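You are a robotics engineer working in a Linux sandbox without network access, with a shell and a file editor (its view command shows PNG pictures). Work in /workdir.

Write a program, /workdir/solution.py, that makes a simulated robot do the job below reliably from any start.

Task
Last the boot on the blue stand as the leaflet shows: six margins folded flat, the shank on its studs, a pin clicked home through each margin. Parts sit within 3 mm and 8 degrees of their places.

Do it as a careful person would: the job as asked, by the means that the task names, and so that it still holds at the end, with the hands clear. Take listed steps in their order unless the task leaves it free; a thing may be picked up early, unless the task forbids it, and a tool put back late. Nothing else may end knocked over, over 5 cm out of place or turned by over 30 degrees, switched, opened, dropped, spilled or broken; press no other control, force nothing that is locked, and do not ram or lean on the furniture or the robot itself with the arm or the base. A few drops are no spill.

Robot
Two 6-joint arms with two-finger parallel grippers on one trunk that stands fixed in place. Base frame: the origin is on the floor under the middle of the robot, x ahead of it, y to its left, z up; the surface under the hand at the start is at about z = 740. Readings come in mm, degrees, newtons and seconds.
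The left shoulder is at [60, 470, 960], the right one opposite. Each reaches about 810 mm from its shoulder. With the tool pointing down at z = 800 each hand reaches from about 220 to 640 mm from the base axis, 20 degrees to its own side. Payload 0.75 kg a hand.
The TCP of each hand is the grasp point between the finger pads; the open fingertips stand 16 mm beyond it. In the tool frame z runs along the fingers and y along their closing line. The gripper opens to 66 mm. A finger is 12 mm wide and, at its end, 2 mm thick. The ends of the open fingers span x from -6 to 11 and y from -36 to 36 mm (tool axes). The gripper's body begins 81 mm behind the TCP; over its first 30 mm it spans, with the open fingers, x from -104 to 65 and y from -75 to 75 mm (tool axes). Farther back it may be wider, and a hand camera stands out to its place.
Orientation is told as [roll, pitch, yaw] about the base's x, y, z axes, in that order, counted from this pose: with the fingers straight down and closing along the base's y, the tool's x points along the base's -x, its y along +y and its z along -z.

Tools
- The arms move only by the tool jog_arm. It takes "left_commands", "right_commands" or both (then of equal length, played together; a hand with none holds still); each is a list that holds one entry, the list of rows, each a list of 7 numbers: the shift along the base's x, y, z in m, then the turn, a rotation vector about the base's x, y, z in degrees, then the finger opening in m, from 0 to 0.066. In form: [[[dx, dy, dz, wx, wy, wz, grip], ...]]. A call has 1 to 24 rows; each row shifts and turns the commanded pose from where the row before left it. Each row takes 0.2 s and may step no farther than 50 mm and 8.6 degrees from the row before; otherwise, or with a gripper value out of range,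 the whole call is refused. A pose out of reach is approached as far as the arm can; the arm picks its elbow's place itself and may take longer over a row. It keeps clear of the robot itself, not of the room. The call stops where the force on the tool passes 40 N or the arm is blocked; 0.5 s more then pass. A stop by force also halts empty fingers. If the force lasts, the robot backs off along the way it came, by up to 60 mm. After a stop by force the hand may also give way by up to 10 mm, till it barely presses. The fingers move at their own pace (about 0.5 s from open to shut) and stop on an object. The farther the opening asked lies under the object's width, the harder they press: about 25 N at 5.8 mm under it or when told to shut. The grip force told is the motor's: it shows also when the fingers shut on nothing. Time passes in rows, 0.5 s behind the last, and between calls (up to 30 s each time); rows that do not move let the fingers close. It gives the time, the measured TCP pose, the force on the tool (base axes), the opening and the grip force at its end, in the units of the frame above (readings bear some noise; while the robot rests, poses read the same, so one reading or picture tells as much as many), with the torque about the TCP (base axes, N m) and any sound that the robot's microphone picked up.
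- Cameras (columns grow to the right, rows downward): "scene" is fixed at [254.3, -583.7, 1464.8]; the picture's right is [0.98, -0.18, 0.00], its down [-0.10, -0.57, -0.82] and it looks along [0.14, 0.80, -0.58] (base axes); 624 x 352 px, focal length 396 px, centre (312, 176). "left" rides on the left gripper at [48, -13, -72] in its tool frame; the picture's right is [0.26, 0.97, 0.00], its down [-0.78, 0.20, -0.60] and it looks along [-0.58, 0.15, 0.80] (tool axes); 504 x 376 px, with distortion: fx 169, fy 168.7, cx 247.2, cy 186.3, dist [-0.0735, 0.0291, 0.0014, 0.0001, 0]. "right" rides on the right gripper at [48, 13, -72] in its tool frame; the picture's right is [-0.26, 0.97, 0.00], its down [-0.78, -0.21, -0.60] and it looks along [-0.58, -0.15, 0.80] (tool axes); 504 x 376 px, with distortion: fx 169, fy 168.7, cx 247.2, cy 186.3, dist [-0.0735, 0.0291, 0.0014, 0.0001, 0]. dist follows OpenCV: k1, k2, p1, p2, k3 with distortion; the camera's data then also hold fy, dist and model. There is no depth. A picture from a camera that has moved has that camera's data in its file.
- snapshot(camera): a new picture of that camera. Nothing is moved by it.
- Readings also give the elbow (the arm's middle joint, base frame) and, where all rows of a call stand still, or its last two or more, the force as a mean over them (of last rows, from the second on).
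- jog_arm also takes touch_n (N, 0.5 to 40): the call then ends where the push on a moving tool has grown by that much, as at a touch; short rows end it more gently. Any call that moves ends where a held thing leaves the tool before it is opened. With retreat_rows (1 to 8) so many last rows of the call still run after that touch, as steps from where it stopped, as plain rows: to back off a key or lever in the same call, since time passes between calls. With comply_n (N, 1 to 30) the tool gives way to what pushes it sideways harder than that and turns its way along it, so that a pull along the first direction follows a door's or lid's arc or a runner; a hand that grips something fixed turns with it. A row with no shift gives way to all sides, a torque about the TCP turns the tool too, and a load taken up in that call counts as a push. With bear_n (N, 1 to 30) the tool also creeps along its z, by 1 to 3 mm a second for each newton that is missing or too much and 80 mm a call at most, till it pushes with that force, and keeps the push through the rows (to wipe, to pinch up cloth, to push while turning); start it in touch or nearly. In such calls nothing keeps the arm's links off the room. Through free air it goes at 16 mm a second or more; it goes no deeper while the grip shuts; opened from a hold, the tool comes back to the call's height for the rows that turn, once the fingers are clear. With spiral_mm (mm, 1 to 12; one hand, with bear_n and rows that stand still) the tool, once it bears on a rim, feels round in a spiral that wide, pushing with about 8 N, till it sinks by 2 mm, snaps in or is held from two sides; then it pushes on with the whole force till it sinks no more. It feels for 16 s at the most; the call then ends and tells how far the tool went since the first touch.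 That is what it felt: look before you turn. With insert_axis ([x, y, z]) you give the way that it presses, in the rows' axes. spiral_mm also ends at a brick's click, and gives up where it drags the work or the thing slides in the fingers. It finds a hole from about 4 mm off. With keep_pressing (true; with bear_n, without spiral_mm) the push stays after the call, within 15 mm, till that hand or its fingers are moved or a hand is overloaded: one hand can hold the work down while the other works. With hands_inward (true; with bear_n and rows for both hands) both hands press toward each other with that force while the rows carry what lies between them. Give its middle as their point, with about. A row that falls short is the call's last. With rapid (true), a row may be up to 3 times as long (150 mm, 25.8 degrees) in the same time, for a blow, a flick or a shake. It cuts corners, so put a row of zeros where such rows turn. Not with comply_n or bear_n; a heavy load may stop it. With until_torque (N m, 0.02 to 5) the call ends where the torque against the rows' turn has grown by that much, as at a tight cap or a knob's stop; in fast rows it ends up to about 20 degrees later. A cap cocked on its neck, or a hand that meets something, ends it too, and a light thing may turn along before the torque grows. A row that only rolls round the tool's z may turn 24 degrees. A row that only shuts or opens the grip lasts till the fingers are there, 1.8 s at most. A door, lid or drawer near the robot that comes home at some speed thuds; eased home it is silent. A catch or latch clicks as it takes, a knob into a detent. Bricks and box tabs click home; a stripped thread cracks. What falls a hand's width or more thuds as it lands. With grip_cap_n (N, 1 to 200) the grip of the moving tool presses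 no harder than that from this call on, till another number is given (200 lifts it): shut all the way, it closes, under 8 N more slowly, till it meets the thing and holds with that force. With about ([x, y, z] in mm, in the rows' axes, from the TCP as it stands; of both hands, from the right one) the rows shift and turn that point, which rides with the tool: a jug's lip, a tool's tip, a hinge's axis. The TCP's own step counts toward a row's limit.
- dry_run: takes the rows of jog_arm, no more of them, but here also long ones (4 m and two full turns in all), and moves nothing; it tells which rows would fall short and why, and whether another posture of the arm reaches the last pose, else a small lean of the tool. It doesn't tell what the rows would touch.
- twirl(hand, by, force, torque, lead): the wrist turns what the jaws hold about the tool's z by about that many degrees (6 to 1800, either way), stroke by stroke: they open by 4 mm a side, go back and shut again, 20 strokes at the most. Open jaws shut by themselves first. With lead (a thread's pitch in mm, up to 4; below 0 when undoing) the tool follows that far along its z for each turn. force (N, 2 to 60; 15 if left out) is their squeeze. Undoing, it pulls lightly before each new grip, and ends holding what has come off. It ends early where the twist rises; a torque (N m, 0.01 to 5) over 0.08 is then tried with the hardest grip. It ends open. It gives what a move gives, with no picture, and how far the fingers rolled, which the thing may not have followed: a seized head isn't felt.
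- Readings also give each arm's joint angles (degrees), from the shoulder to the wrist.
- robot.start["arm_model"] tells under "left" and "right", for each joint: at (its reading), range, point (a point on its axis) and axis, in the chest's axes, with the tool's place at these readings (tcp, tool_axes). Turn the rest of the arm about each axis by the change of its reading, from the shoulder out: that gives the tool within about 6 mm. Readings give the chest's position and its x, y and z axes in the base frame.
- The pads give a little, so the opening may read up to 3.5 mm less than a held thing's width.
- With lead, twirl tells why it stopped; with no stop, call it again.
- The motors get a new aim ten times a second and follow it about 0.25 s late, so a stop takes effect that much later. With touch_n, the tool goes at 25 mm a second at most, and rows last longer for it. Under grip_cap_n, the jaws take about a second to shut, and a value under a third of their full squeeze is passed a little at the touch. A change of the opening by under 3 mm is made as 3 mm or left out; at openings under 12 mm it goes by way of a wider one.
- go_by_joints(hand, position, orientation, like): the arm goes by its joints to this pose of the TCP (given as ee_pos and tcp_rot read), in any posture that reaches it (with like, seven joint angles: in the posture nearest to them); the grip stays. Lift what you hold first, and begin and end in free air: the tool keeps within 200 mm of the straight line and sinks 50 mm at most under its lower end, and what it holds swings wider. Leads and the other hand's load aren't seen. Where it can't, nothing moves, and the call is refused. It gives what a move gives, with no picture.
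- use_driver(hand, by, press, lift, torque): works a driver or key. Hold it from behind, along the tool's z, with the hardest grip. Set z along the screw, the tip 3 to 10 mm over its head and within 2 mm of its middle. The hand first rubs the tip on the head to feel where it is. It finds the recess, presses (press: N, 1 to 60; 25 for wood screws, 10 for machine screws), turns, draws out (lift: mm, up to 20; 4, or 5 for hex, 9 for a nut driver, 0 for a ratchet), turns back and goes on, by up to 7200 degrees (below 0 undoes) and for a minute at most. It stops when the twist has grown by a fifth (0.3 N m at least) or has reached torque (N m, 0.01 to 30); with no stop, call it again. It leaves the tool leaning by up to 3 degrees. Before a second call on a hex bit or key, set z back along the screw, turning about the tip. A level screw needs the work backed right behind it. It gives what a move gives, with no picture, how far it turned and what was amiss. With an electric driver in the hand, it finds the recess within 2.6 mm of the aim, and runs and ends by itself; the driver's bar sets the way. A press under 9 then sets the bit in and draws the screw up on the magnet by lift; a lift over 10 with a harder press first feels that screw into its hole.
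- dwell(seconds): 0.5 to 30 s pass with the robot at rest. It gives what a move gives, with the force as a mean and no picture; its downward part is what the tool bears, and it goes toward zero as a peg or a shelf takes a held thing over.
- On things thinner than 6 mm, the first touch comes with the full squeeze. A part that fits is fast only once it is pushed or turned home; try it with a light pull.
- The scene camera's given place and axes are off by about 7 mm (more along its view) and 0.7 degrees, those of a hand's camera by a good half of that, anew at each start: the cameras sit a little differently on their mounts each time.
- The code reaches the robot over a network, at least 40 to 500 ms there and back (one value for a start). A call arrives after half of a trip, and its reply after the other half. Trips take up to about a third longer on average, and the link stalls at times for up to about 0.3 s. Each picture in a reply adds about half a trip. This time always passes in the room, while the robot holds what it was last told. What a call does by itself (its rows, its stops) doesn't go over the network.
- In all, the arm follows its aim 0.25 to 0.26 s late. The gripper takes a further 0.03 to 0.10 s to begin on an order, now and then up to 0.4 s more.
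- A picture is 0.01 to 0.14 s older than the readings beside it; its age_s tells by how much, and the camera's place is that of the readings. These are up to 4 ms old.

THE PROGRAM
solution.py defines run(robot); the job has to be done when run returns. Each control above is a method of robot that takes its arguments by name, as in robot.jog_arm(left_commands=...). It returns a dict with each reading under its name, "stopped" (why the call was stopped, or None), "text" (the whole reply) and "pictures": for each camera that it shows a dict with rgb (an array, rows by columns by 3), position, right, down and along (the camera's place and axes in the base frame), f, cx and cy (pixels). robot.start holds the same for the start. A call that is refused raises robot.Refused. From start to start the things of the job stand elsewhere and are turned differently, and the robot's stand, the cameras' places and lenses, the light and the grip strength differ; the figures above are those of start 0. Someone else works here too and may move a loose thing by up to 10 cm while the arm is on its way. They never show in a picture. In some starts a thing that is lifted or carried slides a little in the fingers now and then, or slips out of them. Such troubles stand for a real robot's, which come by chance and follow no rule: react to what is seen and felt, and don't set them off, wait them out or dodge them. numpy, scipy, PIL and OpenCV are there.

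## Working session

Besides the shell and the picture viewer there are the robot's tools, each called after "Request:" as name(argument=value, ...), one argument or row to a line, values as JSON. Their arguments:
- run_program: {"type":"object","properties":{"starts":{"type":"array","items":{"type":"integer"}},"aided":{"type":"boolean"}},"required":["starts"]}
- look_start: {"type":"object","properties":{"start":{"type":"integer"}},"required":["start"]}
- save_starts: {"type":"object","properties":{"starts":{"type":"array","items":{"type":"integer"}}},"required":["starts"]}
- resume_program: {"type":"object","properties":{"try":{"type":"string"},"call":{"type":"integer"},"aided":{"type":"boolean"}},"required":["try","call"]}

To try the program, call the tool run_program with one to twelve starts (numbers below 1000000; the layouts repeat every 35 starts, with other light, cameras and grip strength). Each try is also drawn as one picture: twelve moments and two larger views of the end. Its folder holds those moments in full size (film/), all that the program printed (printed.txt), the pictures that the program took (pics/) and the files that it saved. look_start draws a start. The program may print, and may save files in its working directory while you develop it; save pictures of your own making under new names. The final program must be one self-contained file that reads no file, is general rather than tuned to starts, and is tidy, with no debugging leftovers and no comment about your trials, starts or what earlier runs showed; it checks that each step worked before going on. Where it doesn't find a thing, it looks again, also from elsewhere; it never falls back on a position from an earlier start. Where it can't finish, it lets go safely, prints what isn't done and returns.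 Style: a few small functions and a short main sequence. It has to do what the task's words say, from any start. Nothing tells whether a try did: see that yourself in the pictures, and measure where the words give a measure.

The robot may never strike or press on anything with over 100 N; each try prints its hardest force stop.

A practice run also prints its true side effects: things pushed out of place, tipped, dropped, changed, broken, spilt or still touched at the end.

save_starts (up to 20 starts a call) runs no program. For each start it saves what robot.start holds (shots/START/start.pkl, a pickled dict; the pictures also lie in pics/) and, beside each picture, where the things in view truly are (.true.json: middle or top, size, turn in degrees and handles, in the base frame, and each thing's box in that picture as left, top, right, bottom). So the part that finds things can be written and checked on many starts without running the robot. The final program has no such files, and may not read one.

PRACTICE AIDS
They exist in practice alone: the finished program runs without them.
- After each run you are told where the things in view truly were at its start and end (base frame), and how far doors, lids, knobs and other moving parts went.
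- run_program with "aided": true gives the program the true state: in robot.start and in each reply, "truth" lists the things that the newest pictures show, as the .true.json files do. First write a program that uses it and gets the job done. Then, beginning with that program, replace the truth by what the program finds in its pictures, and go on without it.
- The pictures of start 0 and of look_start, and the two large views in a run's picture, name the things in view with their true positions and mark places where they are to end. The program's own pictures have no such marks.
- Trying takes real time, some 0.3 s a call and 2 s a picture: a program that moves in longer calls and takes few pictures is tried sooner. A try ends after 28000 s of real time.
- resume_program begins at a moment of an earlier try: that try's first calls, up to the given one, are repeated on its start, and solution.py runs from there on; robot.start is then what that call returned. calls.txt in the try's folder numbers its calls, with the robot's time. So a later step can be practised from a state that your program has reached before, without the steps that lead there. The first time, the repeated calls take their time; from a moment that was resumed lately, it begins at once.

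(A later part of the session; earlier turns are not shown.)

```bash
cd /workdir && cat src/p5_find.py src/p7_job.py
```

```text
# ---------------------------------------------------------------- finding the parts

# Places on the table, told from the boot, with the hand's heading and tilt for a wide look at them.
OVERVIEWS = {'left': [(100, -90, -80, 20), (-120, 80, -40, 0), (-120, -60, -10, 0), (-130, -200, -70, 0), (20, -300, -40, 20),
                      (-60, -370, -10, 20)],
             'right': [(-110, -380, 10, 0), (40, -340, 40, 15), (-100, -220, 70, 10), (90, -200, 70, 30)]}
RIMS = np.array([[x, 5.7 * np.cos(a * RAD), 5.7 * np.sin(a * RAD)] for x in (-9.6, 9.6) for a in range(0, 360, 15)])
SPOKES = np.array([rz(a)[:2, 0] for a in range(0, 360, 20)]).T


def overviews(arm, room):
    swing = np.sin(np.array([1.3, 2.2, 4.1]) * room.rounds)
    for x, y, heading, tilt in OVERVIEWS[arm.side]:
        target = room.boot([x + 30 * swing[0], y + 50 * swing[1], TABLE - SOLE])
        yield look(arm, room, target, 290, held_like(heading + 25 * swing[2], tilt), 35)


def loose_pins(room, views):
    """The places of the pins that are in no hole of the boot, the surest first."""
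    def loose(at):
        x, y, _ = room.boot.inverse()(at)
        return -240 < x < 240 and -560 < y < 260 and all(norm(at - room.boot(DOTS[k] + 13 * UP)) > 10 for k in room.pinned)
    return [at for at in triangulate(views) if loose(at)][:6 - len(room.pinned)]


def blob_at(view, point, within):
    """The red patch nearest to the line of sight to a pin, in a list of one or none."""
    camera = view.camera()

    def miss(blob):
        return norm(np.cross(point - camera.at, unit(camera.axes @ blob.ray)))
    return sorted((blob for blob in red_blobs(view) if miss(blob) < within and pin_sized(blob, point)), key=miss)[:1]


def outline_miss(blob, pin):
    """How a patch differs from the outline of this pin's head: by a shift at a depth of 1, and in shape, in pixels."""
    miss = (blob.outline @ SPOKES).max(0) - (blob.view.flat(pin(RIMS)) @ SPOKES).max(0)
    shift = SPOKES @ miss * 2 / len(miss)
    return shift, (miss - shift @ SPOKES - 0.9 * miss.mean()) * blob.view.lens[0, 0]


def fit_pin(blobs, at):
    """The pose of the pin's head that fits these patches best, and how many pixels it misses their shape by."""
    def pose(x):
        return Pose(x[:3], rz(x[3]) @ ry(x[4]))

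    def misses(x):
        shifts, shapes = zip(*(outline_miss(blob, pose(x)) for blob in blobs))
        return np.r_[np.ravel(shapes), np.ravel(shifts) * 250, (x[:3] - at) / 20, np.sin(2 * x[4] * RAD) * 2]
    fit = min((optimize.least_squares(misses, np.r_[at, start], loss='soft_l1', f_scale=0.5, x_scale=[1, 1, 1, 5, 5], ftol=1e-4,
                                      max_nfev=30) for start in ((0, 0), (45, 0), (90, 0), (135, 0), (0, 85))), key=lambda fit: fit.cost)
    pin = pose(fit.x)
    if abs(pin.axes[2, 0]) < 0.15:
        pin = pose(fit.x * [1, 1, 1, 1, 0])
    return pin, np.abs(fit.fun[:len(blobs) * SPOKES.shape[1]]).mean()


def shaft(view, pin):
    """How plainly a thin bright or dark line stands out from the head along its first axis."""
    sight = unit(pin.at - view.camera().at)
    away = pin.axes[:, 0] @ sight
    hidden = 11.5 + 6 * max(away, 0) / np.sqrt(1.001 - away ** 2)
    if hidden > 17 or away < -0.75:
        return 0.
    line = pin(np.outer(np.linspace(hidden, 19, 8), [1, 0, 0]))
    strip = view.colours(line + np.arange(-4, 4.1, 0.5)[:, None, None] * unit(np.cross(pin.axes[:, 0], sight)))
    shade = np.log(strip.mean((1, 2)) + 20)
    steps_up = np.array([shade[5:-5] - shade[:-10], shade[5:-5] - shade[10:]])
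    return max(0., steps_up.min(0).max(), (-steps_up).min(0).max())


def spot_pin(view, pin, axes):
    """The pin's pose as this one picture corrects it, along the first two of these axes."""
    plane = Pose(pin.at, axes)
    eye, rims = plane.inverse()(view.camera().at), (plane.inverse() * pin)(RIMS)
    shadow = (rims + (rims - eye) * rims[:, 2:] / (eye[2] - rims[:, 2:]))[:, 1::-1]
    pattern = cv2.fillConvexPoly(np.zeros((241, 241), np.float32), cv2.convexHull(np.int32(4 * shadow + 120.5)), 1)
    pattern -= cv2.blur(pattern, (21, 21))
    colours = view.colours(plane(level_grid(ORIGIN, (38, 38), 0.25)))
    red = (redness(colours) / (colours[..., 0] + 20)).clip(0, 0.6)
    _, score, _, (column, row) = cv2.minMaxLoc(cv2.matchTemplate(red, pattern, cv2.TM_CCORR))
    if score < 0.03 * np.abs(pattern).sum() or min(row, column, 64 - row, 64 - column) < 2:
        raise Trouble('the pin is not where it was')
    return Pose(plane([row / 4 - 8, column / 4 - 8, 0]), pin.axes)


def nearer_arm(room, at):
    """The arm that gets the easier close look at a place; the left one if there is little in it."""
    return min(room.arms, key=lambda arm: viewpoint(arm, room, at, 115, from_above(at, []), 15)[0] + 2 * (arm is room.right))


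def locate_pin(room, at):
    """Look at a pin from near till its pose is plain, and which end is its point."""
    arm, views, blobs = nearer_arm(room, at), [], []
    for _ in range(5):
        views.append(look(arm, room, at, 115, from_above(at, views), 15))
        blobs += blob_at(views[-1], at, 12)
        if len(views) - len(blobs) > 1:
            break
        if len(blobs) > 1:
            pin, miss = fit_pin(blobs, at)
            ways = [pin, pin * Pose(ORIGIN, rz(180))]
            ahead, behind = (sum(shaft(blob.view, way) for blob in blobs) + 0.2 * (way.axes[2, 0] < -0.8) for way in ways)
            if miss < 1 and abs(ahead - behind) > 0.12 / (len(blobs) - 1) + 0.3 * min(ahead, behind):
                return ways[int(behind > ahead)]
    raise Trouble('a pin is not plain to see')


def edge_field(views, plane, half, cell):
    """The edges that these pictures show on a plane (strength by cos and sin of twice their angle), and the tint."""
    grid, total, weights = plane(level_grid(ORIGIN, half, cell)), 0, 1e-12
    for view in views:
        image = np.sqrt(view.colours(grid))
        slope = ((cv2.Sobel(image, -1, 0, 1) + 1j * cv2.Sobel(image, -1, 1, 0)) ** 2).sum(2) / (8 * cell) ** 2
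        edge = slope / (np.abs(slope) + 0.25 * np.sqrt(np.abs(slope)) + 1e-9)
        lit = cv2.blur(image.max(2), (int(20 / cell) | 1,) * 2).clip(0, 10)
        weight = (lit ** 6 / norm(grid - view.camera().at) ** 3)[..., None]
        total = total + weight * np.dstack([edge.real, edge.imag, np.ptp(image, axis=2) / (image.max(2) + 1)])
        weights = weights + weight
    return np.float32(total / (weights + 0.002))


def shank_score(field, cell):
    """How plainly a shank shows at each cell of an edge field, lying along its rows' direction."""
    def mean(layer, x, y, length, width):
        blurred = cv2.blur(layer, (int(width / cell) | 1, int(length / cell) | 1))
        return cv2.warpAffine(blurred, np.float32([[1, 0, -y / cell], [0, 1, -x / cell]]), blurred.shape[::-1])
    crosswise, tint = field
    sides = [-mean(crosswise, x, y, 40, 0) for x in (-22, 22) for y in (-6.5, 6.5)]
    caps = [mean(crosswise, x, 0, 0, 7) for x in (-47.6, 47.6)]
    holes = [mean(crosswise, x, 0, 0, 2) for x in (-35.6, -31.4, 31.4, 35.6)]
    beyond = [-mean(crosswise, x, y, 8, 0) for x in (-55, 55) for y in (-6.5, 6.5)]
    score = np.mean(sides, 0) + np.min(sides, 0) + np.mean(caps, 0) + np.mean(holes, 0) - np.mean(beyond, 0).clip(0)
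    return score * (1 - 3 * mean(tint, 0, 0, 84, 8)).clip(0)


def best_shank(views, plane, reach, cell, rises=(0,), spins=(0,)):
    """The score and the pose of the likeliest shank within reach of a plane's middle, at these heights and turns."""
    half, options = cell * np.ceil((norm(np.array(reach)) + 64) / cell), []
    places = level_grid(ORIGIN, (half, half), cell)
    for rise in rises:
        field = edge_field(views, plane.moved(rise * UP), (half, half), cell)
        for spin in spins:
            spun = places @ rz(spin).T
            turned = cv2.remap(field, *np.float32((spun[..., 1::-1] + half) / cell).transpose(2, 0, 1), cv2.INTER_LINEAR)
            score = shank_score((turned[..., :2] @ np.float32(rz(2 * spin)[:2, 0]), turned[..., 2]), cell)
            score *= (np.abs(spun[..., :2]) <= reach).all(2)
            options.append((score.max(), plane.moved(rise * UP) * Pose(spun.reshape(-1, 3)[score.argmax()], rz(spin))))
    return max(options, key=lambda option: option[0])


def spot_shank(view, shank, axes):
    """The shank's pose as this one picture corrects it. In the fingers it may show too faintly for that."""
    score, seen = best_shank([view], Pose(shank.at, axes), (9, 4), 0.5)
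    if score < 0.6 and not view.arm.held:
        raise Trouble('the shank is not where it was')
    return seen if score > 1.2 else shank


def locate_shank(room, shank):
    """Look at the shank from near, for its exact pose."""
    arm, views = nearer_arm(room, shank.at), []
    for _ in range(2):
        views.append(look(arm, room, shank.at, 125, from_above(shank.at, views), 15))
    _, shank = best_shank(views, shank, (15, 15), 1., range(-4, 5, 2), range(-12, 13, 2))
    score, shank = best_shank(views, shank, (3, 3), 0.5, range(-2, 3), np.arange(-2, 2.1, 0.5))
    if score < 1.1:
        raise Trouble('the shank is not plain to see')
    return shank


def boot_views(room):
    for heading, tilt in ((-80, 5), (-10, 10), (-45, 35)):
        yield look(room.left, room, room.boot([0, 5, 0]), 140, held_like(heading, tilt), 15)


def survey(room, views):
    """Note where the loose pins lie, and the shank unless it is seated: on its rails, the table or the sole."""
    room.pins = loose_pins(room, views)
    if not room.seated:
        places = [([0, -130, RAILS - SOLE], (200, 330)), ([0, -130, TABLE + 2 - SOLE], (200, 360)), ([0, 0, 5], (30, 70))]
        score, room.shank = max((best_shank(views, Pose(room.boot(at), np.eye(3)), reach, 2., spins=range(-177, 0, 6))
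                                 for at, reach in places), key=lambda option: option[0])
        if score > 0.7 and abs(room.shank.at[2] - RAILS) < 1:
            room.block = room.shank


def look_round(room):
    """Survey the table anew, from other places than the last time."""
    survey(room, [*boot_views(room), *overviews(room.left, room), *overviews(room.right, room)])
# ---------------------------------------------------------------- the steps of the job

HINGES = np.array([[-40.3, -53, 2], [-35.5, 0, 2], [-31, 53, 2], [39.3, -53, 2], [35.8, 0, 2], [31.6, 53, 2]])


def shut_fingers_over(room, places):
    """Bring the left hand's shut fingers over the first of these places. Gives tool axes that suit them all."""
    arm, distance = room.left, room.obstacles(but=places[-1])
    _, axes = cheapest(((sum(strain(arm, placed(TIP, at + 28 * UP, attitude(heading, tilt)), distance, 0) for at in places)
                         + ((tilt - 12) / 12) ** 2 + (heading / 60) ** 2, attitude(heading, tilt))
                        for heading, tilt in product(range(-90, 46, 15), range(5, 36, 10))), 'the left hand does not reach the sole')
    over = placed(TIP, places[0] + 28 * UP, axes)
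    if arm.opening == 0 and norm(arm.tool.at - over.at) < 130 and norm(rotvec(arm.tool.axes @ axes.T)) < 20:
        arm.glide(over, step=15)
    else:
        travel(arm, room, over)
        arm.grip(0)
    arm.settle(over, within=1.5)
    return axes


def fold(room, k):
    """Sweep a margin over with the shut fingers and press it down. True if it then lies low."""
    arm, inward = room.left, np.array([-np.sign(HINGES[k, 0]), 0, 0])
    outside, over, down = (room.boot(HINGES[k] + ahead * inward + height * UP) for ahead, height in ((-15, 10), (6, 10), (12, 5)))
    axes = shut_fingers_over(room, [outside, down])
    tip = corner(arm.tool)
    arm.glide(placed(TIP, outside, axes), step=4)
    arm.glide(placed(TIP, over, axes), step=4, touching=True)
    arm.glide(placed(tip, down, axes), step=4, touching=True)
    arm.touch(tip)
    arm.press(-14 * UP, tip)
    height = arm.tool(tip)[2] - SOLE
    arm.rise(36)
    return height < 5


def covered(room, view, k):
    """Whether a margin covers the white insole to both sides of its hole."""
    grey = view.colours(room.boot(np.array([[DOTS[k] + [0, y, 2] for y in (-12, -8, 8, 12)],
                                            [[x, y, 0] for x in (-8, 8) for y in (-88, -80)]]))).mean(2)
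    return np.median(grey[0]) < 0.6 * np.median(grey[1])


def fold_side(room, margins):
    for _ in range(3):
        low = [fold(room, k) for k in margins]
        view = look(room.left, room, room.boot([0, -10, 0]), 150, held_like(-80, 10), 15)
        margins = [k for k, flat in zip(margins, low) if not (flat and covered(room, view, k))]
        if not margins:
            return
    raise Trouble('a margin will not lie flat')


def seek(room, clear, sinks):
    """Carry the held part to its berth and set it down from this height, at the likeliest spot left, till it sinks."""
    arm = room.left
    _, berth = easiest_berth(room, arm.kind, arm.held)
    home, drift = berth(arm.held.at), np.zeros(3)
    spots = level_grid(ORIGIN, (10, 5), 0.5).reshape(-1, 3)
    odds = (1 + norm(spots / [3.5, 2, 1]) ** 2) ** -2.5
    spots = spots @ rz(bearing(berth.axes[:, 1]) - 90).T
    travel(arm, room, berth.moved((clear + 20) * UP))
    for count in range(20):
        if count % 4 == 0:
            look_at_hold(arm)
        point = arm.held(arm.kind.ends[1] * (arm.kind is PIN))
        hole = placed(arm.held.at, home, berth.axes)(point)
        spot = spots[((norm(spots[:, None] - spots) < 1.6) @ odds).argmax()]
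        over = placed(point, hole + spot - drift + (clear + 2) * UP, berth.axes)
        arm.glide(over.moved(UP), step=4)
        arm.settle(over, point, 0.7)
        if norm(arm.tool(point) - over(point)) > 5:
            raise Trouble('the %s is held up over its place' % arm.kind.name)
        arm.glide(placed(point, over(point) - 5 * UP, arm.tool.axes), step=2, touching=True)
        if sinks(arm, point, hole[2]):
            return
        landed = (arm.tool(point) - hole) * [1, 1, 0]
        odds, drift = odds * (1 - 0.9 * np.exp(-(norm(spots - landed) / 1.8) ** 4)), drift + (landed - spot).clip(-2, 2) / 2
        arm.rise(7)
        check_hold(arm)
    raise Trouble('the %s does not go in' % arm.kind.name)


def shank_sinks(arm, point, seat):
    return arm.touch(point, 5.) - seat < 3.3


def pin_sinks(arm, point, home):
    """Push harder and harder for as long as the pin is deeper than its point could be beside the hole."""
    for force in (6, 9, 12, 15, 18, 21, 24, 27):
        arm.press(-force * UP, point)
        if arm.clicked:
            arm.press(-min(force, 21) * UP, point)
            return True
        if arm.tool(point)[2] - home > (9.8 if force < 10 else 7):
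            return False
    return True


def press_on(room, at, force):
    """Press with the shut fingers on something whose top is at this place, till it clicks or bears that force."""
    arm = room.left
    axes = shut_fingers_over(room, [at])
    arm.glide(placed(TIP, at + 7 * UP, axes))
    arm.settle(placed(TIP, at + 7 * UP, axes))
    arm.touch(TIP)
    for push in range(10, force + 1, 3):
        arm.press(-push * UP, TIP)
        if arm.clicked or arm.stopped:
            break
    arm.rise()


def studs_show(room, view):
    """Whether the brass of both studs shows."""
    patches = [view.colours(level_grid(room.boot(stud + 2 * UP), (1.5, 1.5), 0.5)) for stud in DOTS[7:]]
    return all(((patch[..., :2].mean(2) - patch[..., 2]) / (patch.mean(2) + 30)).max() > 0.2 for patch in patches)


def set_shank(room):
    fetch(room, SHANK, room.shank)
    seek(room, 7, shank_sinks)
    let_go(room.left, 7)
    press_on(room, room.boot(SEAT + 3 * UP), 10)
    views = list(boot_views(room))
    seat = Pose(room.boot(SEAT), room.boot.axes @ rz(-90))
    score, seen = best_shank(views, seat, (8, 8), 0.5, range(8), range(-6, 7, 2))
    if score < 1 or norm(seen.at - seat.at) > 4 or not any(studs_show(room, view) for view in views):
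        raise Trouble('the shank is not on its studs')
    room.seated = True


def set_pin(room):
    if not room.pins:
        raise Trouble('no more pins are to be seen')
    at = min(room.pins, key=lambda pin: (sum(norm(pin - tried) < 15 for tried in room.tried), pin[0]))
    room.tried.append(at)
    fetch(room, PIN, Pose(at, np.eye(3)))
    clicks = room.left.clicks
    seek(room, 11.5, pin_sinks)
    hole = next_hole(room)
    let_go(room.left)
    if room.left.clicks == clicks:
        press_on(room, room.boot(DOTS[hole] + (HOME + 14) * UP), 28)
    if room.left.clicks == clicks:
        raise Trouble('a pin has not clicked')
    room.pinned.append(hole)


def inspect(room):
    """Look at the finished work, and press again on a pin that stands high."""
    seen = triangulate(list(boot_views(room)))
    for hole in room.pinned:
        home = room.boot(DOTS[hole] + HOME * UP)
        pin = min(seen, key=lambda at: norm(at - home), default=ORIGIN)
        if norm(pin - home) > 12:
            print('the pin in hole %d has clicked, but the last look does not show it' % (hole + 1))
        elif pin[2] - home[2] > 2.5:
            press_on(room, home + 12 * UP, 22)


def prepare(room):
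    survey(room, calibrate(room))


def free_hands(room):
    """Lay down whatever is held and take the hands away."""
    for arm in room.arms:
        arm.relax()
        if joints_for(arm.shoulder, arm.tool.moved(HOVER)) is not None:
            arm.glide(arm.tool.moved(HOVER))
    for arm in room.arms:
        if arm.held:
            lay_down(arm, room)
        park(arm, room)


def persist(step, room, *details, attempts=8):
    """Do a step; when it goes wrong, free the hands, look round and begin it again."""
    for attempt in range(1, attempts + 1):
        try:
            if attempt > 1:
                room.rounds += 1
                free_hands(room)
                if room.shank:
                    look_round(room)
            return step(room, *details)
        except Trouble as trouble:
            print('%s, attempt %d: %s' % (step.__name__, attempt, trouble))
            if attempt == attempts:
                raise


def left_to_do(room):
    return ['folding the margins'] * (not room.folded) + ['the shank'] * (not room.seated) + ['%d pins' % (6 - len(room.pinned))]


def run(robot):
    room = Room(robot)
    try:
        persist(prepare, room, attempts=3)
        persist(fold_side, room, [0, 1, 2])
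        persist(fold_side, room, [3, 4, 5])
        room.folded = True
        persist(set_shank, room)
        for _ in range(6):
            persist(set_pin, room)
        inspect(room)
    except (Trouble, robot.Refused) as trouble:
        print('Stopped, as %s. Not done: %s.' % (trouble, ', '.join(left_to_do(room))))
    try:
        free_hands(room)
    except (Trouble, robot.Refused) as trouble:
        print('The hands are not parked, as %s.' % trouble)
```

```bash
cd /workdir && cat src/p6_handle.py; cat src/dbg.py
```

```text
# ---------------------------------------------------------------- handling the parts

# rest: how high its middle lies over what bears it; bite: how far the fingertips reach below that; width: the least
# opening of a sound grip; ends: its outermost points; grips: the hand's headings against it and its tilts; ready: the
# grips to set it with.
Kind = namedtuple('Kind', 'name rest bite width ends grips ready grip_cost locate spot berths')
SEAT = np.array([0.35, 19.1, 2.])        # the shank's middle on its studs, told like the boot's boxes
HOVER = 30 * UP                          # where the hand pauses over a grip
HOME = 13.                               # the height of a pin head's middle over the insole once it has clicked


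def lean(held):
    """The angle from the tool's x to a held part's axis, towards the tool's z."""
    return bearing(held.axes[::2, 0])


def level_tilt(held):
    """The hand's tilt at which a held part is level."""
    return (80 - lean(held)) % 180 - 80


def pin_berths(room, held):
    """The tool poses that have the held pin home in the next hole."""
    home = room.boot(DOTS[next_hole(room)] + HOME * UP)
    if not 28 < lean(held) < 66:
        return []
    return [placed(held.at, home, attitude(heading, 90 - lean(held))) for heading in range(-90, 91, 15)]


def shank_berths(room, held):
    """The tool poses that have the held shank on its studs; none if the fingertips would meet the insole first."""
    yaw = bearing(room.boot.axes @ (DOTS[8] - DOTS[7]))
    tools = [placed(held.at, room.boot(SEAT), attitude(yaw + half, level_tilt(held))) for half in (0, 180)]
    return [tool for tool in tools if tool(corner(tool))[2] > SOLE - 2.5]


def next_hole(room):
    return next(k for k in (3, 4, 5, 0, 1, 2) if k not in room.pinned)


def pin_grip_cost(pin, slant, tilt):
    return ((tilt - 12) / 45) ** 2 + min(12 * slant ** 2, 4) + 6 * (slant > 0.5)


def shank_grip_cost(shank, slant, tilt):
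    """Off its rails, slanted fingers ride up over the shank's thin edge."""
    return ((tilt - 12) / 12) ** 2 + (25 if abs(shank.at[2] - RAILS) < 6 else 200) * slant ** 2


PIN = Kind('pin', 6., 5., 7., np.array([[-10, 0, 0], [22, 0, 0]]),
           list(product((0, 12, 25, 45, 80, 100, 135, 155, 168), (0, 180), range(-35, 56, 10))), [(180, -35)],
           pin_grip_cost, lambda room, pin: locate_pin(room, pin.at), spot_pin, pin_berths)
SHANK = Kind('shank', 2., 3.5, 9.5, np.array([[-48, 0, 0], [48, 0, 0]]),
             list(product((0, 15, 30, 150, 165), (0, 180), range(-10, 41, 5))), [(0, 15), (180, 15)],
             shank_grip_cost, locate_shank, spot_shank, shank_berths)


def upright(part):
    return abs(part.axes[2, 0]) > 0.8


def grip_pose(kind, part, skew, tilt):
    """The tool pose for a grip at this angle to a part: by its sides or, at about a right angle, by its ends."""
    depth = (kind.bite + 2 * upright(part) - TIP_EDGE[0] * abs(np.sin(tilt * RAD))) / np.cos(tilt * RAD)
    endwise = abs(np.sin(skew * RAD) * part.axes[:2, 0] @ part.axes[:2, 0]) > 0.8
    return placed(TIP - depth * UP, part(kind.ends.mean(0) * endwise), attitude(bearing(part.axes[:, 0]) + skew, tilt))


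def gape(tool, part):
    """How far the fingers open for a grip."""
    return np.clip(10 + 38 * abs(part.axes[:, 0] @ tool.axes[:, 1]), 26, 44)


def in_hand(tool, part):
    """A part's pose in the tool frame once the pads have centred and squared it, unless they hold it by its ends."""
    local = tool.inverse() * part
    return local if abs(local.axes[1, 0]) > 0.9 else Pose(local.at * [1, 0, 1], ry(-bearing(local.axes[::2, 0])))


def easiest_berth(room, kind, held):
    distance = room.obstacles()
    return min(((strain(room.left, tool.moved(7 * UP), distance, 20), tool) for tool in kind.berths(room, held)),
               key=lambda option: option[0], default=(np.inf, None))


def grip_options(room, kind, part):
    """Cost, arm, tool pose, and whether the part can be set from that grip without being laid down again."""
    distance, clear = room.obstacles(but=part.at), (1 + max(0, TABLE + kind.rest - part.at[2])) * UP
    grips = product(range(0, 180, 15), (0, 180), (-35, 35, 45, 55)) if upright(part) else kind.grips
    for (skew, half, tilt), arm in product(grips, room.arms):
        tool = grip_pose(kind, part, skew + half, tilt)
        opening = gape(tool, part)
        cost = strain(arm, tool.moved(clear), distance, opening) / 2
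        if cost < np.inf:
            cost += (strain(arm, tool.moved(clear), distance, opening - 14) + strain(arm, tool.moved(HOVER), distance, opening)) / 2
            cost += kind.grip_cost(part, abs(part.axes[:, 0] @ tool.axes[:, 1]), tilt)
            cost += sum(6 for bad in room.mishaps if norm(bad.at - tool.at) < 20 and norm(rotvec(bad.axes @ tool.axes.T)) < 18)
            cost += 2 - 2 * unit(tool.axes[:2, 2]) @ unit((part.at - arm.shoulder)[:2]) if upright(part) else 0
            held = in_hand(tool, part)
            yield cost + 8 + (max(0, -35 - level_tilt(held), level_tilt(held) - 55) / 4) ** 2, arm, tool, False
            if arm is room.left and opening < 28:
                yield cost + easiest_berth(room, kind, held)[0] / 2, arm, tool, True


def check_hold(arm):
    if arm.width < arm.kind.width:
        raise Trouble('the %s has slipped' % arm.kind.name)


def look_at_hold(arm):
    """Make sure that the part is still in the fingers, and see how far along it has slid."""
    check_hold(arm)
    part = arm.tool * arm.held
    slide = part.inverse()(arm.kind.spot(arm.snap(), part, part.axes).at)[0]
    arm.held = arm.held.moved(slide * arm.held.axes[:, 0])


def hold_block(arm, room, pin):
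    """Press the block down with the shut fingers, near a pin and clear of the other hand."""
    distance, spots = room.obstacles(arm=room.other(arm)), room.block(level_grid(np.array([0, -84, 2]), (40, 20), 10.))
    tools = [placed(TIP, at, attitude(*hold)) for at in spots.reshape(-1, 3) if 25 < norm(at - pin) < 65
             for hold in product(range(-100, 101, 20), range(15, 66, 10))]
    _, tool = cheapest(((strain(arm, tool, distance, 0) + strain(arm, tool.moved(HOVER), distance, 0) + norm(tool(TIP) - pin) / 10, tool)
                        for tool in tools), 'the %s hand does not reach the block' % arm.side)
    arm.opening = 0.
    drive(arm, room, tool.moved(HOVER))
    arm.glide(tool.moved(3 * UP))
    if abs(arm.touch(corner(tool)) - RAILS) > 6:
        raise Trouble('the block is not where it was')
    arm.press(-24 * UP, corner(tool))


def pull_out(arm, room, pin):
    """Grip a pin that stands in the held-down block and pull steadily; let go if it stays. Gives its new pose."""
    hold_block(room.other(arm), room, pin.at)
    arm.grip(0)
    held = arm.tool.inverse() * pin
    for force in np.linspace(10, 24, 24):
        arm.press(force * UP, held.at)
        arm.send([], hold=20)
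        if arm.tool(held.at)[2] > pin.at[2] + 14:
            break
    else:
        let_go(arm)
    room.other(arm).rise(15)
    return arm.tool * held


def take(arm, room, kind, part, tool):
    """Pick a part up after a last look at it; off the rails the fingertips feel for its height. False for a poor grip."""
    room.mishaps.append(tool)
    arm.opening = gape(tool, part)
    travel(arm, room, tool.moved(HOVER))
    seen = kind.spot(arm.snap(), part, rz(bearing(part.axes[:, 0])))
    tool, tip = tool.moved(seen.at - part.at), corner(tool)
    arm.glide(tool.moved(10 * UP))
    arm.settle(tool.moved(10 * UP))
    arm.glide(tool.moved(UP), step=3, touching=True)
    if abs(seen.at[2] - RAILS) > 6 and abs(seen.axes[2, 0]) < 0.1:
        seen = Pose(np.r_[seen.at[:2], arm.touch(tip) + kind.rest], seen.axes)
        arm.press(-2 * UP, tip, ahead=0.)
    else:
        arm.settle(tool, within=0.6)
    if upright(seen) and RAILS < seen.at[2] < RAILS + 30 and seen.axes[2, 0] < 0:
        seen = pull_out(arm, room, seen)
    elif arm.tool(tip)[2] < tool(tip)[2] + 3.5:
        arm.grip(0)
    if arm.opening or arm.width < kind.width:
        arm.grip(gape(tool, part))
        arm.glide(arm.tool.moved(HOVER), step=8)
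        return False
    arm.kind, arm.held = kind, in_hand(arm.tool, seen)
    room.pins = [pin for pin in room.pins if norm(pin - part.at) > 14]
    arm.glide(arm.tool.moved(HOVER), step=8)
    check_hold(arm)
    room.mishaps.pop()
    return True


def let_go(arm, play=15):
    arm.relax()
    arm.grip(arm.width + play)
    arm.held = None
    arm.glide(arm.tool.moved(HOVER), step=8)


def laying_options(arm, room):
    """Cost and tool pose for laying the held part on a free spot where the left hand gets a good grip."""
    distance, kind, held = room.obstacles(), arm.kind, arm.held
    around = level_grid(kind.ends.mean(0), (kind.ends[1, 0] - kind.ends.mean(0)[0] + 26, 28), 14.).reshape(-1, 3)
    for x, y, heading in product(range(-150, 51, 33), range(-410, 81, 35), range(-180, 180, 20)):
        spot = room.boot([x, y, TABLE - SOLE + kind.rest])
        tool = placed(held.at, spot, attitude(heading, np.clip(level_tilt(held), -38, 58)))
        tool = tool.moved(max(0, TABLE - tool(corner(tool))[2]) * UP)
        part = Pose(spot, rz(bearing(tool.axes @ held.axes[:, 0])))
        if max(stretch(arm, tool), stretch(room.left, tool) - 130) < 590 and distance(part(around)).min() > kind.rest - 0.1:
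            onward = min(strain(room.left, grip_pose(kind, part, *grip).moved(UP), distance, 26) for grip in kind.ready)
            aside = max(room.overhang(end) for end in part(around)) / 10 + ((y + 150) / 200) ** 2
            yield onward + aside + strain(arm, tool.moved(2 * UP), distance, 26), tool


def lay_down(arm, room):
    """Lay the held part on the table. Gives its pose there."""
    _, tool = cheapest(laying_options(arm, room), 'there is no free spot on the table')
    travel(arm, room, tool.moved(HOVER))
    arm.glide(tool.moved(3 * UP))
    arm.touch(TIP, 4.)
    at = arm.tool * arm.held
    part = Pose(np.r_[at.at[:2], TABLE + arm.kind.rest], rz(bearing(at.axes[:, 0])))
    let_go(arm)
    if arm.kind is PIN:
        room.pins.append(part.at)
    return part


def fetch(room, kind, part):
    """Get a part into the left hand so that it can be set, by way of the table if need be."""
    for _ in range(5):
        part = kind.locate(room, part)
        _, arm, tool, ready = cheapest(grip_options(room, kind, part), 'no hand gets a grip on the %s' % kind.name)
        if take(arm, room, kind, part, tool):
            if ready and arm.width < 15 and easiest_berth(room, kind, arm.held)[0] < np.inf:
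                return
            part = lay_down(arm, room)
    raise Trouble('the left hand gets no good grip on the %s' % kind.name)


# ---------------------------------------------------------------- raking in pins that lie out of reach

REACH = 685.      # how far from its shoulder, seen from above, the right hand grips a pin with ease


def beyond_reach(room, at):
    return norm((at - room.right.shoulder)[:2]) - REACH


def stranded_pins(room):
    """The pins behind the boot that neither hand will get at once other pins stand on the sole."""
    later = copy(room)
    later.pinned = [3, 4, 5, 0, 1]
    return [pin for pin in room.pins if pin[0] > room.boot.at[0] and pin[2] < RAILS and beyond_reach(room, pin) > 15
            and all(option[0] > 35 for option in grip_options(later, PIN, Pose(pin + [3, 3, 0], np.eye(3))))]


def take_rake(room):
    """Grip the shank by one end, so aslant that it will hang from the outstretched hand. Gives the pose of that grip."""
    arm, shank, distance = room.right, locate_shank(room, room.shank), room.obstacles()
    tools = [grip_pose(SHANK, shank, half, -42).moved(39 * rz(half) @ shank.axes[:, 0] - 3 * UP) for half in (0, 180)]
    _, tool = cheapest(((strain(arm, tool.moved(6 * UP), distance, 26), tool) for tool in tools), 'the shank cannot serve as a rake')
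    if not take(arm, room, SHANK, shank, tool):
        raise Trouble('the right hand gets no grip on the end of the shank')
    return shank * arm.held.inverse()


def stroke_options(room, pin, end):
    """Cost, the tool pose that has the rake's end on the table behind a pin, and the pull from there."""
    arm, distance, floor = room.right, room.obstacles(but=pin), np.r_[pin[:2], TABLE + 2]
    for way in (-rz(angle)[:, 0] for angle in range(20, 101, 5)):
        pull = way * np.clip(beyond_reach(room, pin) / max(0.5, way[:2] @ unit((arm.shoulder - pin)[:2])), 35, 80)
        track = np.linspace(floor, floor + pull, 6)[:, None] + level_grid(ORIGIN, (18, 18), 9.).reshape(-1, 3)
        crowded = 150 * np.mean(distance(track.reshape(-1, 3)) < 1.9) + max(0, beyond_reach(room, pin + pull)) / 4
        for aside, tilt, behind in product(range(-30, 31, 10), (60, 64, 68, 72), (24, 18, 14, 11, 8)):
            tool = placed(end, floor - behind * way, attitude(bearing(-way) + aside, tilt))
            cost = strain(arm, tool, distance, 12) + strain(arm, tool.moved(pull + behind * way), distance, 12) / 2
            yield cost + crowded + (aside / 12) ** 2 + ((tilt - 60) / 6) ** 2 + ((24 - behind) / 4) ** 2, tool, pull + behind * way


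def rake(room, pin):
    """Draw a pin nearer with three strokes side by side."""
    arm = room.right
    end = max(arm.held(SHANK.ends), key=lambda point: point[2])
    _, tool, pull = cheapest(stroke_options(room, pin, end), 'the rake does not reach the pin')
    travel(arm, room, tool.moved(HOVER + pull / 3))
    for aside in (0, 12, -12):
        start = tool.moved(aside * np.cross(UP, unit(pull)))
        if joints_for(arm.shoulder, start) is not None:
            arm.glide(start.moved(22 * UP))
            arm.settle(start.moved(22 * UP), end, 1.)
            arm.glide(start.moved(2 * UP), step=3, touching=True)
            floor = arm.touch(end, 3.)
            arm.relax()
            arm.glide(tool.moved(pull + (floor - TABLE) * UP), step=3, touching=True)
            arm.rise(22)
            check_hold(arm)


def rake_in(room):
    """Borrow the shank to draw nearer the pins that no hand reaches, and put it back."""
    pins = [locate_pin(room, pin).at for pin in stranded_pins(room)]
    if pins:
        grip = take_rake(room)
        for pin in pins:
            rake(room, pin)
        travel(room.right, room, grip.moved(HOVER))
        room.right.glide(grip.moved(8 * UP))
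        room.right.settle(grip.moved(8 * UP))
        room.right.glide(grip.moved(UP), step=3, touching=True)
        let_go(room.right)
        look_round(room)
        if stranded_pins(room):
            raise Trouble('a pin still lies out of reach')


# ---- development harness (not part of the final program)
import pickle, time, signal, traceback, functools
np.set_printoptions(precision=2, suppress=True, linewidth=190)
LOG = dict(views=[], moves=[], notes=[], start=None)
STATE = dict(truth=None, clock=0., calls=0, t0=time.time(), arms={})
def note(*a): print('[%d %.0fs]' % (STATE['calls'], STATE['clock']), *a)
class Spy:
    def __init__(s, robot): s.r = robot; s.start = robot.start; s.Refused = robot.Refused
    def jog_arm(s, **kw):
        r = s.r.jog_arm(**kw); STATE['calls'] += 1; STATE['clock'] = r['clock']; side = list(kw)[0].split('_')[0]
        extra = [k for k in r['text'].split('\n') if k.split(':')[0].split('_')[0].split(' ')[0] not in ('clock', 'left', 'right', 'chest', 'stops') or 'short' in k]
        if extra: note('TEXT', str(extra)[:260])
        STATE['force'] = r[side + '_wrist_force']; STATE['reply'] = r
        return r
    def snapshot(s, camera):
        r = s.r.snapshot(camera=camera); STATE['calls'] += 1; STATE['truth'] = r.get('truth'); STATE['pic'] = r['pictures'][camera]; return r
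_read, _snap, _init = Arm.read, Arm.snap, Arm.__init__
def init(s, robot, side): _init(s, robot, side); STATE['arms'][side] = s
def read(s, r):
    _read(s, r)
    if hasattr(s, 'aim'): LOG['moves'].append(dict(side=s.side, call=STATE['calls'], aim=s.aim.copy(), raw=s.raw.copy(), error=s.error.copy(), force=np.array(r[s.side + '_wrist_force']), torque=np.array(r[s.side + '_wrist_torque']), width=s.width, opening=s.opening, way=s.way.copy()))
def snap(s):
    v = _snap(s); import sys; v.k = len(LOG['views']); f = sys._getframe(1)
    pic = dict(STATE['pic']); pic['rgb'] = cv2.imencode('.png', np.ascontiguousarray(pic['rgb']))[1]
    LOG['views'].append(dict(side=s.side, call=STATE['calls'], raw=s.raw.copy(), error=s.error.copy(), mount=tuple(s.mount), pic=pic, truth=STATE['truth'], width=s.width, by=f.f_code.co_name + '<' + f.f_back.f_code.co_name))
    return v
Arm.read, Arm.snap, Arm.__init__ = read, snap, init
def guard(main):
    def run(robot):
        def bang(*a): raise KeyboardInterrupt('watchdog')
        signal.signal(signal.SIGALRM, bang); signal.alarm(3000)
        LOG['start'] = robot.start.get('truth')
        try: main(Spy(robot))
        except BaseException: print(traceback.format_exc())
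        note('END real %.0f s, cpu %.0f s, %d pictures' % (time.time() - STATE['t0'], time.process_time(), len(LOG['views'])))
        LOG['errors'] = {k: a.error for k, a in STATE['arms'].items()}
        pickle.dump(LOG, open('log.pkl', 'wb')); print(' ' * 1900)
    return run
```

Request:
run_program(
  starts=[72,88,87,19],
  aided=true,
)

```text
start 72: the program ran to its end; ended at 634 s after 297 calls; force stops 0; side effects: none; picture: runs/032_start72/film.png
truly, at the start (base frame, mm): steel shank middle [475.0, -90.0, 762.0], turned -87.0 degrees; red lasting pin middle [407.0, 48.0, 750.0], turned -144.0 degrees; red lasting pin middle [286.0, 0.0, 746.0], turned -175.0 degrees; red lasting pin middle [547.0, 81.0, 746.0], turned -146.0 degrees; red lasting pin middle [445.0, -209.0, 746.0], turned -38.0 degrees; red lasting pin middle [517.0, -198.0, 746.0], turned 174.0 degrees; red lasting pin middle [539.0, -56.0, 746.0], turned -90.0 degrees; near ball margin middle [424.0, 121.0, 926.0], turned to 77.9 degrees (shut 0.0, open 80.0); near waist margin middle [430.0, 174.0, 926.0], turned to 75.9 degrees (shut 0.0, open 80.0); near heel margin middle [434.0, 227.0, 926.0], turned to 77.1 degrees (shut 0.0, open 80.0); far ball margin middle [500.0, 121.0, 926.0], turned to 76.6 degrees (shut 0.0, open 80.0); far waist margin middle [496.0, 174.0, 926.0], turned to 74.1 degrees (shut 0.0, open 80.0); far heel margin middle [492.0, 227.0, 926.0], turned to 74.5 degrees (shut 0.0, open 80.0); pin block middle [430.0, -93.0, 750.0], turned -87.0 degrees; orange heel lift middle [460.0, -320.0, 744.0], turned -88.0 degrees
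truly, at the end (base frame, mm): steel shank middle [476.0, -85.0, 762.0], turned -86.0 degrees; red lasting pin middle [407.0, 48.0, 750.0], turned -144.0 degrees; red lasting pin middle [286.0, 0.0, 746.0], turned -175.0 degrees; red lasting pin middle [534.0, 0.0, 746.0], turned 79.0 degrees; red lasting pin middle [445.0, -209.0, 746.0], turned -38.0 degrees; red lasting pin middle [517.0, -198.0, 746.0], turned 174.0 degrees; red lasting pin middle [539.0, -56.0, 746.0], turned -90.0 degrees; near heel margin middle [434.0, 227.0, 926.0], turned to 77.1 degrees (shut 0.0, open 80.0); brown heel lift middle [369.0, -410.0, 744.0], turned -100.0 degrees; press bar middle [338.0, -595.0, 746.0], turned -90.0 degrees; orange flannel middle [404.0, 559.0, 759.0], its own corners [[318.0, 555.0, 741.0], [412.0, 491.0, 742.0], [508.0, 558.0, 742.0], [342.0, 647.0, 745.0]], 30% lying open; near waist margin middle [430.0, 174.0, 926.0], turned to 75.9 degrees (shut 0.0, open 80.0); orange heel lift middle [460.0, -320.0, 744.0], turned -88.0 degrees; far waist margin middle [496.0, 174.0, 926.0], turned to 74.1 degrees (shut 0.0, open 80.0); near ball margin middle [424.0, 121.0, 926.0], turned to 77.9 degrees (shut 0.0, open 80.0); cream heel lift middle [550.0, -411.0, 744.0], turned -100.0 degrees
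truly, parts that move: near ball margin turns from 0 (shut) to 80 (open) degrees: 77.9 at the start, 77.9 to 77.9 on the way, 77.9 at the end; near waist margin turns from 0 (shut) to 80 (open) degrees: 75.9 at the start, 75.9 to 75.9 on the way, 75.9 at the end; near heel margin turns from 0 (shut) to 80 (open) degrees: 77.1 at the start, 77.1 to 77.1 on the way, 77.1 at the end; far ball margin turns from 0 (shut) to 80 (open) degrees: 76.6 at the start, 76.6 to 76.6 on the way, 76.6 at the end; far waist margin turns from 0 (shut) to 80 (open) degrees: 74.1 at the start, 74.1 to 74.1 on the way, 74.1 at the end; far heel margin turns from 0 (shut) to 80 (open) degrees: 74.5 at the start, 74.5 to 74.5 on the way, 74.5 at the end
2.0, 0.0, 813.0), -110.0, 110), ('g pin', (539.0, -56.0, 746.0), -90.0, 90), ('g pin', (534.0, 0.0, 746.0), 79.0, 90)} est [550.4   1.8 812.2] y-111 e74
[292 618s]   best_shank 13 1.30 [484.4 -82.4 762. ] y-87 e0
[292 618s]   best_shank 13 0.65 [ 538.6 -237.8  742. ] y-87 e0
[292 618s]   best_shank 13 0.60 [465.9 151.6 921. ] y-159 e0
[292 618s] survey v81 shank [484.4 -82.4 762. ] y-87 e0 pins [[533.0, -194.0, 747.0], [410.0, 48.0, 749.0], [450.0, -202.0, 746.0], [548.0, -46.0, 748.0], [548.0, 2.0, 747.0], [300.0, 4.0, 746.0]]
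[297 634s] DONE
[297 634s] END real 478 s, cpu 36 s, 82 pictures

start 88: the program ran to its end; ended at 603 s after 318 calls; force stops 0; side effects: none; picture: runs/032_start88/film.png
truly, at the start (base frame, mm): steel shank middle [493.0, -70.0, 762.0], turned -90.0 degrees; red lasting pin middle [561.0, -187.0, 746.0], turned -151.0 degrees; red lasting pin middle [500.0, -169.0, 746.0], turned 62.0 degrees; red lasting pin middle [300.0, 41.0, 746.0], turned -180.0 degrees; red lasting pin middle [348.0, 60.0, 746.0], turned -13.0 degrees; red lasting pin middle [337.0, -53.0, 746.0], turned 63.0 degrees; near ball margin middle [424.0, 121.0, 926.0], turned to 77.9 degrees (shut 0.0, open 80.0); near waist margin middle [430.0, 174.0, 926.0], turned to 75.9 degrees (shut 0.0, open 80.0); near heel margin middle [434.0, 227.0, 926.0], turned to 77.1 degrees (shut 0.0, open 80.0); far ball margin middle [500.0, 121.0, 926.0], turned to 76.6 degrees (shut 0.0, open 80.0); far waist margin middle [496.0, 174.0, 926.0], turned to 74.1 degrees (shut 0.0, open 80.0); far heel margin middle [492.0, 227.0, 926.0], turned to 74.5 degrees (shut 0.0, open 80.0); pin block middle [448.0, -70.0, 750.0], turned -90.0 degrees; orange heel lift middle [460.0, -320.0, 744.0], turned -88.0 degrees
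truly, at the end (base frame, mm): steel shank middle [494.0, -71.0, 762.0], turned -90.0 degrees; red lasting pin middle [561.0, -187.0, 746.0], turned -151.0 degrees; red lasting pin middle [500.0, -169.0, 746.0], turned 62.0 degrees; red lasting pin middle [528.0, 8.0, 746.0], turned 179.0 degrees; red lasting pin middle [300.0, 41.0, 746.0], turned -180.0 degrees; red lasting pin middle [348.0, 60.0, 746.0], turned -13.0 degrees; red lasting pin middle [337.0, -53.0, 746.0], turned 63.0 degrees; brown heel lift middle [369.0, -410.0, 744.0], turned -100.0 degrees; near heel margin middle [434.0, 227.0, 926.0], turned to 77.1 degrees (shut 0.0, open 80.0); press bar middle [338.0, -595.0, 746.0], turned -90.0 degrees; far heel margin middle [492.0, 227.0, 926.0], turned to 74.5 degrees (shut 0.0, open 80.0); near waist margin middle [430.0, 174.0, 926.0], turned to 75.9 degrees (shut 0.0, open 80.0); orange heel lift middle [460.0, -320.0, 744.0], turned -88.0 degrees; far waist margin middle [496.0, 174.0, 926.0], turned to 74.1 degrees (shut 0.0, open 80.0); near ball margin middle [424.0, 121.0, 926.0], turned to 77.9 degrees (shut 0.0, open 80.0); cream heel lift middle [550.0, -410.0, 744.0], turned -100.0 degrees
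truly, parts that move: near ball margin turns from 0 (shut) to 80 (open) degrees: 77.9 at the start, 77.9 to 77.9 on the way, 77.9 at the end; near waist margin turns from 0 (shut) to 80 (open) degrees: 75.9 at the start, 75.9 to 75.9 on the way, 75.9 at the end; near heel margin turns from 0 (shut) to 80 (open) degrees: 77.1 at the start, 77.1 to 77.1 on the way, 77.1 at the end; far ball margin turns from 0 (shut) to 80 (open) degrees: 76.6 at the start, 76.6 to 76.6 on the way, 76.6 at the end; far waist margin turns from 0 (shut) to 80 (open) degrees: 74.1 at the start, 74.1 to 74.1 on the way, 74.1 at the end; far heel margin turns from 0 (shut) to 80 (open) degrees: 74.5 at the start, 74.5 to 74.5 on the way, 74.5 at the end
3.0, 13.0, 809.0), -100.0, 113), ('g pin', (528.0, 8.0, 746.0), 179.0, 90), ('block', (448.0, -70.0, 750.0), -90.0, 0)} est [538.1  10.4 808.8] y-100 e74
[313 589s]   best_shank 13 0.91 [499.  -70.9 762. ] y-87 e0
[313 589s]   best_shank 13 0.67 [508.9 -70.3 742. ] y-93 e0
[313 589s]   best_shank 13 0.63 [469.  146.2 921. ] y-165 e0
[313 589s] survey v81 shank [499.  -70.9 762. ] y-87 e0 pins [[501.0, -173.0, 747.0], [572.0, -185.0, 745.0], [534.0, 14.0, 747.0], [339.0, -56.0, 748.0], [311.0, 43.0, 746.0], [349.0, 63.0, 746.0]]
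[318 603s] DONE
[318 603s] END real 479 s, cpu 36 s, 82 pictures

start 87: the program ran to its end; ended at 395 s after 177 calls; force stops 0; side effects: none; picture: runs/032_start87/film.png
truly, at the start (base frame, mm): steel shank middle [543.0, -20.0, 762.0], turned -90.0 degrees; red lasting pin middle [356.0, 180.0, 746.0], turned -88.0 degrees; red lasting pin middle [583.0, 60.0, 746.0], turned -174.0 degrees; red lasting pin middle [496.0, -178.0, 746.0], turned -78.0 degrees; red lasting pin middle [509.0, -60.0, 752.0], turned 171.0 degrees; red lasting pin middle [492.0, 10.0, 764.0], turned 173.0 degrees; red lasting pin middle [467.0, -123.0, 746.0], turned 179.0 degrees; near ball margin middle [474.0, 171.0, 926.0], turned to 77.9 degrees (shut 0.0, open 80.0); near waist margin middle [480.0, 224.0, 926.0], turned to 75.9 degrees (shut 0.0, open 80.0); near heel margin middle [484.0, 277.0, 926.0], turned to 77.1 degrees (shut 0.0, open 80.0); far ball margin middle [550.0, 171.0, 926.0], turned to 76.6 degrees (shut 0.0, open 80.0); far waist margin middle [546.0, 224.0, 926.0], turned to 74.1 degrees (shut 0.0, open 80.0); far heel margin middle [542.0, 277.0, 926.0], turned to 74.5 degrees (shut 0.0, open 80.0); pin block middle [498.0, -20.0, 750.0], turned -90.0 degrees; orange heel lift middle [510.0, -270.0, 744.0], turned -88.0 degrees; brown heel lift middle [419.0, -360.0, 744.0], turned -100.0 degrees
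truly, at the end (base frame, mm): steel shank middle [542.0, -21.0, 762.0], turned -90.0 degrees; red lasting pin middle [356.0, 180.0, 746.0], turned -88.0 degrees; red lasting pin middle [580.0, 20.0, 746.0], turned 18.0 degrees; red lasting pin middle [496.0, -178.0, 746.0], turned -78.0 degrees; red lasting pin middle [509.0, -59.0, 752.0], turned 174.0 degrees; red lasting pin middle [491.0, 11.0, 764.0], turned 173.0 degrees; red lasting pin middle [467.0, -123.0, 746.0], turned 179.0 degrees; near heel margin middle [484.0, 277.0, 926.0], turned to 77.1 degrees (shut 0.0, open 80.0); press bar middle [388.0, -545.0, 746.0], turned -90.0 degrees; near waist margin middle [480.0, 224.0, 926.0], turned to 75.9 degrees (shut 0.0, open 80.0); brown heel lift middle [419.0, -360.0, 744.0], turned -100.0 degrees; far heel margin middle [542.0, 277.0, 926.0], turned to 74.5 degrees (shut 0.0, open 80.0); near ball margin middle [474.0, 171.0, 926.0], turned to 77.9 degrees (shut 0.0, open 80.0); far waist margin middle [546.0, 224.0, 926.0], turned to 74.1 degrees (shut 0.0, open 80.0); orange flannel middle [454.0, 609.0, 759.0], its own corners [[369.0, 605.0, 741.0], [462.0, 541.0, 742.0], [558.0, 608.0, 742.0], [392.0, 697.0, 745.0]], 30% lying open; far ball margin middle [550.0, 171.0, 926.0], turned to 76.6 degrees (shut 0.0, open 80.0)
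truly, parts that move: near ball margin turns from 0 (shut) to 80 (open) degrees: 77.9 at the start, 77.9 to 77.9 on the way, 77.9 at the end; near waist margin turns from 0 (shut) to 80 (open) degrees: 75.9 at the start, 75.9 to 75.9 on the way, 75.9 at the end; near heel margin turns from 0 (shut) to 80 (open) degrees: 77.1 at the start, 77.1 to 77.1 on the way, 77.1 at the end; far ball margin turns from 0 (shut) to 80 (open) degrees: 76.6 at the start, 76.6 to 76.6 on the way, 76.6 at the end; far waist margin turns from 0 (shut) to 80 (open) degrees: 74.1 at the start, 74.1 to 74.1 on the way, 74.1 at the end; far heel margin turns from 0 (shut) to 80 (open) degrees: 74.5 at the start, 74.5 to 74.5 on the way, 74.5 at the end
, -26.0, 803.0), -113.0, 129), ('g pin', (580.0, 20.0, 746.0), 18.0, 90), ('block', (498.0, -20.0, 750.0), -90.0, 0)} est [582.1 -34.5 797.6] y-111 e71
[172 379s]   best_shank 13 0.89 [540.3 -20.9 762. ] y-87 e0
[172 379s]   best_shank 13 0.56 [538.5 314.9 742. ] y-111 e0
[172 379s]   best_shank 13 0.61 [502.4 170.9 921. ] y-159 e0
[172 379s] survey v47 shank [540.3 -20.9 762. ] y-87 e0 pins [[495.0, -172.0, 747.0], [581.0, 16.0, 747.0], [473.0, -122.0, 745.0], [508.0, -64.0, 753.0], [491.0, 12.0, 770.0], [354.0, 187.0, 746.0]]
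[177 395s] DONE
[177 395s] END real 302 s, cpu 21 s, 48 pictures

start 19: the program ran to its end; ended at 617 s after 293 calls; force stops 0; side effects: none; picture: runs/032_start19/film.png
truly, at the start (base frame, mm): steel shank middle [547.0, -5.0, 762.0], turned -83.0 degrees; red lasting pin middle [384.0, -32.0, 746.0], turned 30.0 degrees; red lasting pin middle [455.0, -128.0, 746.0], turned -17.0 degrees; red lasting pin middle [644.0, 73.0, 746.0], turned 100.0 degrees; red lasting pin middle [364.0, 5.0, 746.0], turned -5.0 degrees; red lasting pin middle [510.0, 22.0, 752.0], turned 15.0 degrees; red lasting pin middle [350.0, 205.0, 746.0], turned -112.0 degrees; near waist margin middle [480.0, 224.0, 926.0], turned to 75.9 degrees (shut 0.0, open 80.0); near heel margin middle [484.0, 277.0, 926.0], turned to 77.1 degrees (shut 0.0, open 80.0); near ball margin middle [474.0, 171.0, 926.0], turned to 77.9 degrees (shut 0.0, open 80.0); far heel margin middle [542.0, 277.0, 926.0], turned to 74.5 degrees (shut 0.0, open 80.0); far waist margin middle [546.0, 224.0, 926.0], turned to 74.1 degrees (shut 0.0, open 80.0); far ball margin middle [550.0, 171.0, 926.0], turned to 76.6 degrees (shut 0.0, open 80.0); pin block middle [502.0, -10.0, 750.0], turned -83.0 degrees; orange heel lift middle [510.0, -270.0, 744.0], turned -88.0 degrees
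truly, at the end (base frame, mm): steel shank middle [547.0, -5.0, 762.0], turned -84.0 degrees; red lasting pin middle [384.0, -32.0, 746.0], turned 30.0 degrees; red lasting pin middle [455.0, -128.0, 746.0], turned -17.0 degrees; red lasting pin middle [585.0, -1.0, 746.0], turned -158.0 degrees; red lasting pin middle [364.0, 5.0, 746.0], turned -5.0 degrees; red lasting pin middle [511.0, 22.0, 752.0], turned 0.0 degrees; near heel margin middle [484.0, 277.0, 926.0], turned to 77.1 degrees (shut 0.0, open 80.0); press bar middle [388.0, -545.0, 746.0], turned -90.0 degrees; near waist margin middle [480.0, 224.0, 926.0], turned to 75.9 degrees (shut 0.0, open 80.0); far heel margin middle [542.0, 277.0, 926.0], turned to 74.5 degrees (shut 0.0, open 80.0); brown heel lift middle [419.0, -360.0, 744.0], turned -100.0 degrees; near ball margin middle [474.0, 171.0, 926.0], turned to 77.9 degrees (shut 0.0, open 80.0); far ball margin middle [550.0, 171.0, 926.0], turned to 76.6 degrees (shut 0.0, open 80.0); orange heel lift middle [419.0, -730.0, 744.0], turned -83.0 degrees; orange heel lift middle [510.0, -270.0, 744.0], turned -88.0 degrees
truly, parts that move: near waist margin turns from 0 (shut) to 80 (open) degrees: 75.9 at the start, 75.9 to 75.9 on the way, 75.9 at the end; near heel margin turns from 0 (shut) to 80 (open) degrees: 77.1 at the start, 77.1 to 77.1 on the way, 77.1 at the end; near ball margin turns from 0 (shut) to 80 (open) degrees: 77.9 at the start, 77.9 to 77.9 on the way, 77.9 at the end; far heel margin turns from 0 (shut) to 80 (open) degrees: 74.5 at the start, 74.5 to 74.5 on the way, 74.5 at the end; far waist margin turns from 0 (shut) to 80 (open) degrees: 74.1 at the start, 74.1 to 74.1 on the way, 74.1 at the end; far ball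 margin turns from 0 (shut) to 80 (open) degrees: 76.6 at the start, 76.6 to 76.6 on the way, 76.6 at the end
.0, -36.0, 805.0), -115.0, 118), ('block', (502.0, -10.0, 750.0), -83.0, 0), ('g pin', (585.0, -1.0, 746.0), -158.0, 90)} est [590.1 -37.4 803.5] y-114 e70
[288 602s]   best_shank 13 1.07 [544.6  -3.8 762. ] y-81 e0
[288 602s]   best_shank 13 0.67 [548.2  -5.6 742. ] y-75 e0
[288 602s]   best_shank 13 0.70 [509.6 161.4 921. ] y-171 e0
[288 602s] survey v83 shank [544.6  -3.8 762. ] y-81 e0 pins [[509.0, 18.0, 753.0], [448.0, -126.0, 746.0], [376.0, -34.0, 747.0], [585.0, -5.0, 746.0], [348.0, 212.0, 747.0], [355.0, 7.0, 747.0]]
[293 617s] DONE
[293 617s] END real 476 s, cpu 36 s, 84 pictures
```

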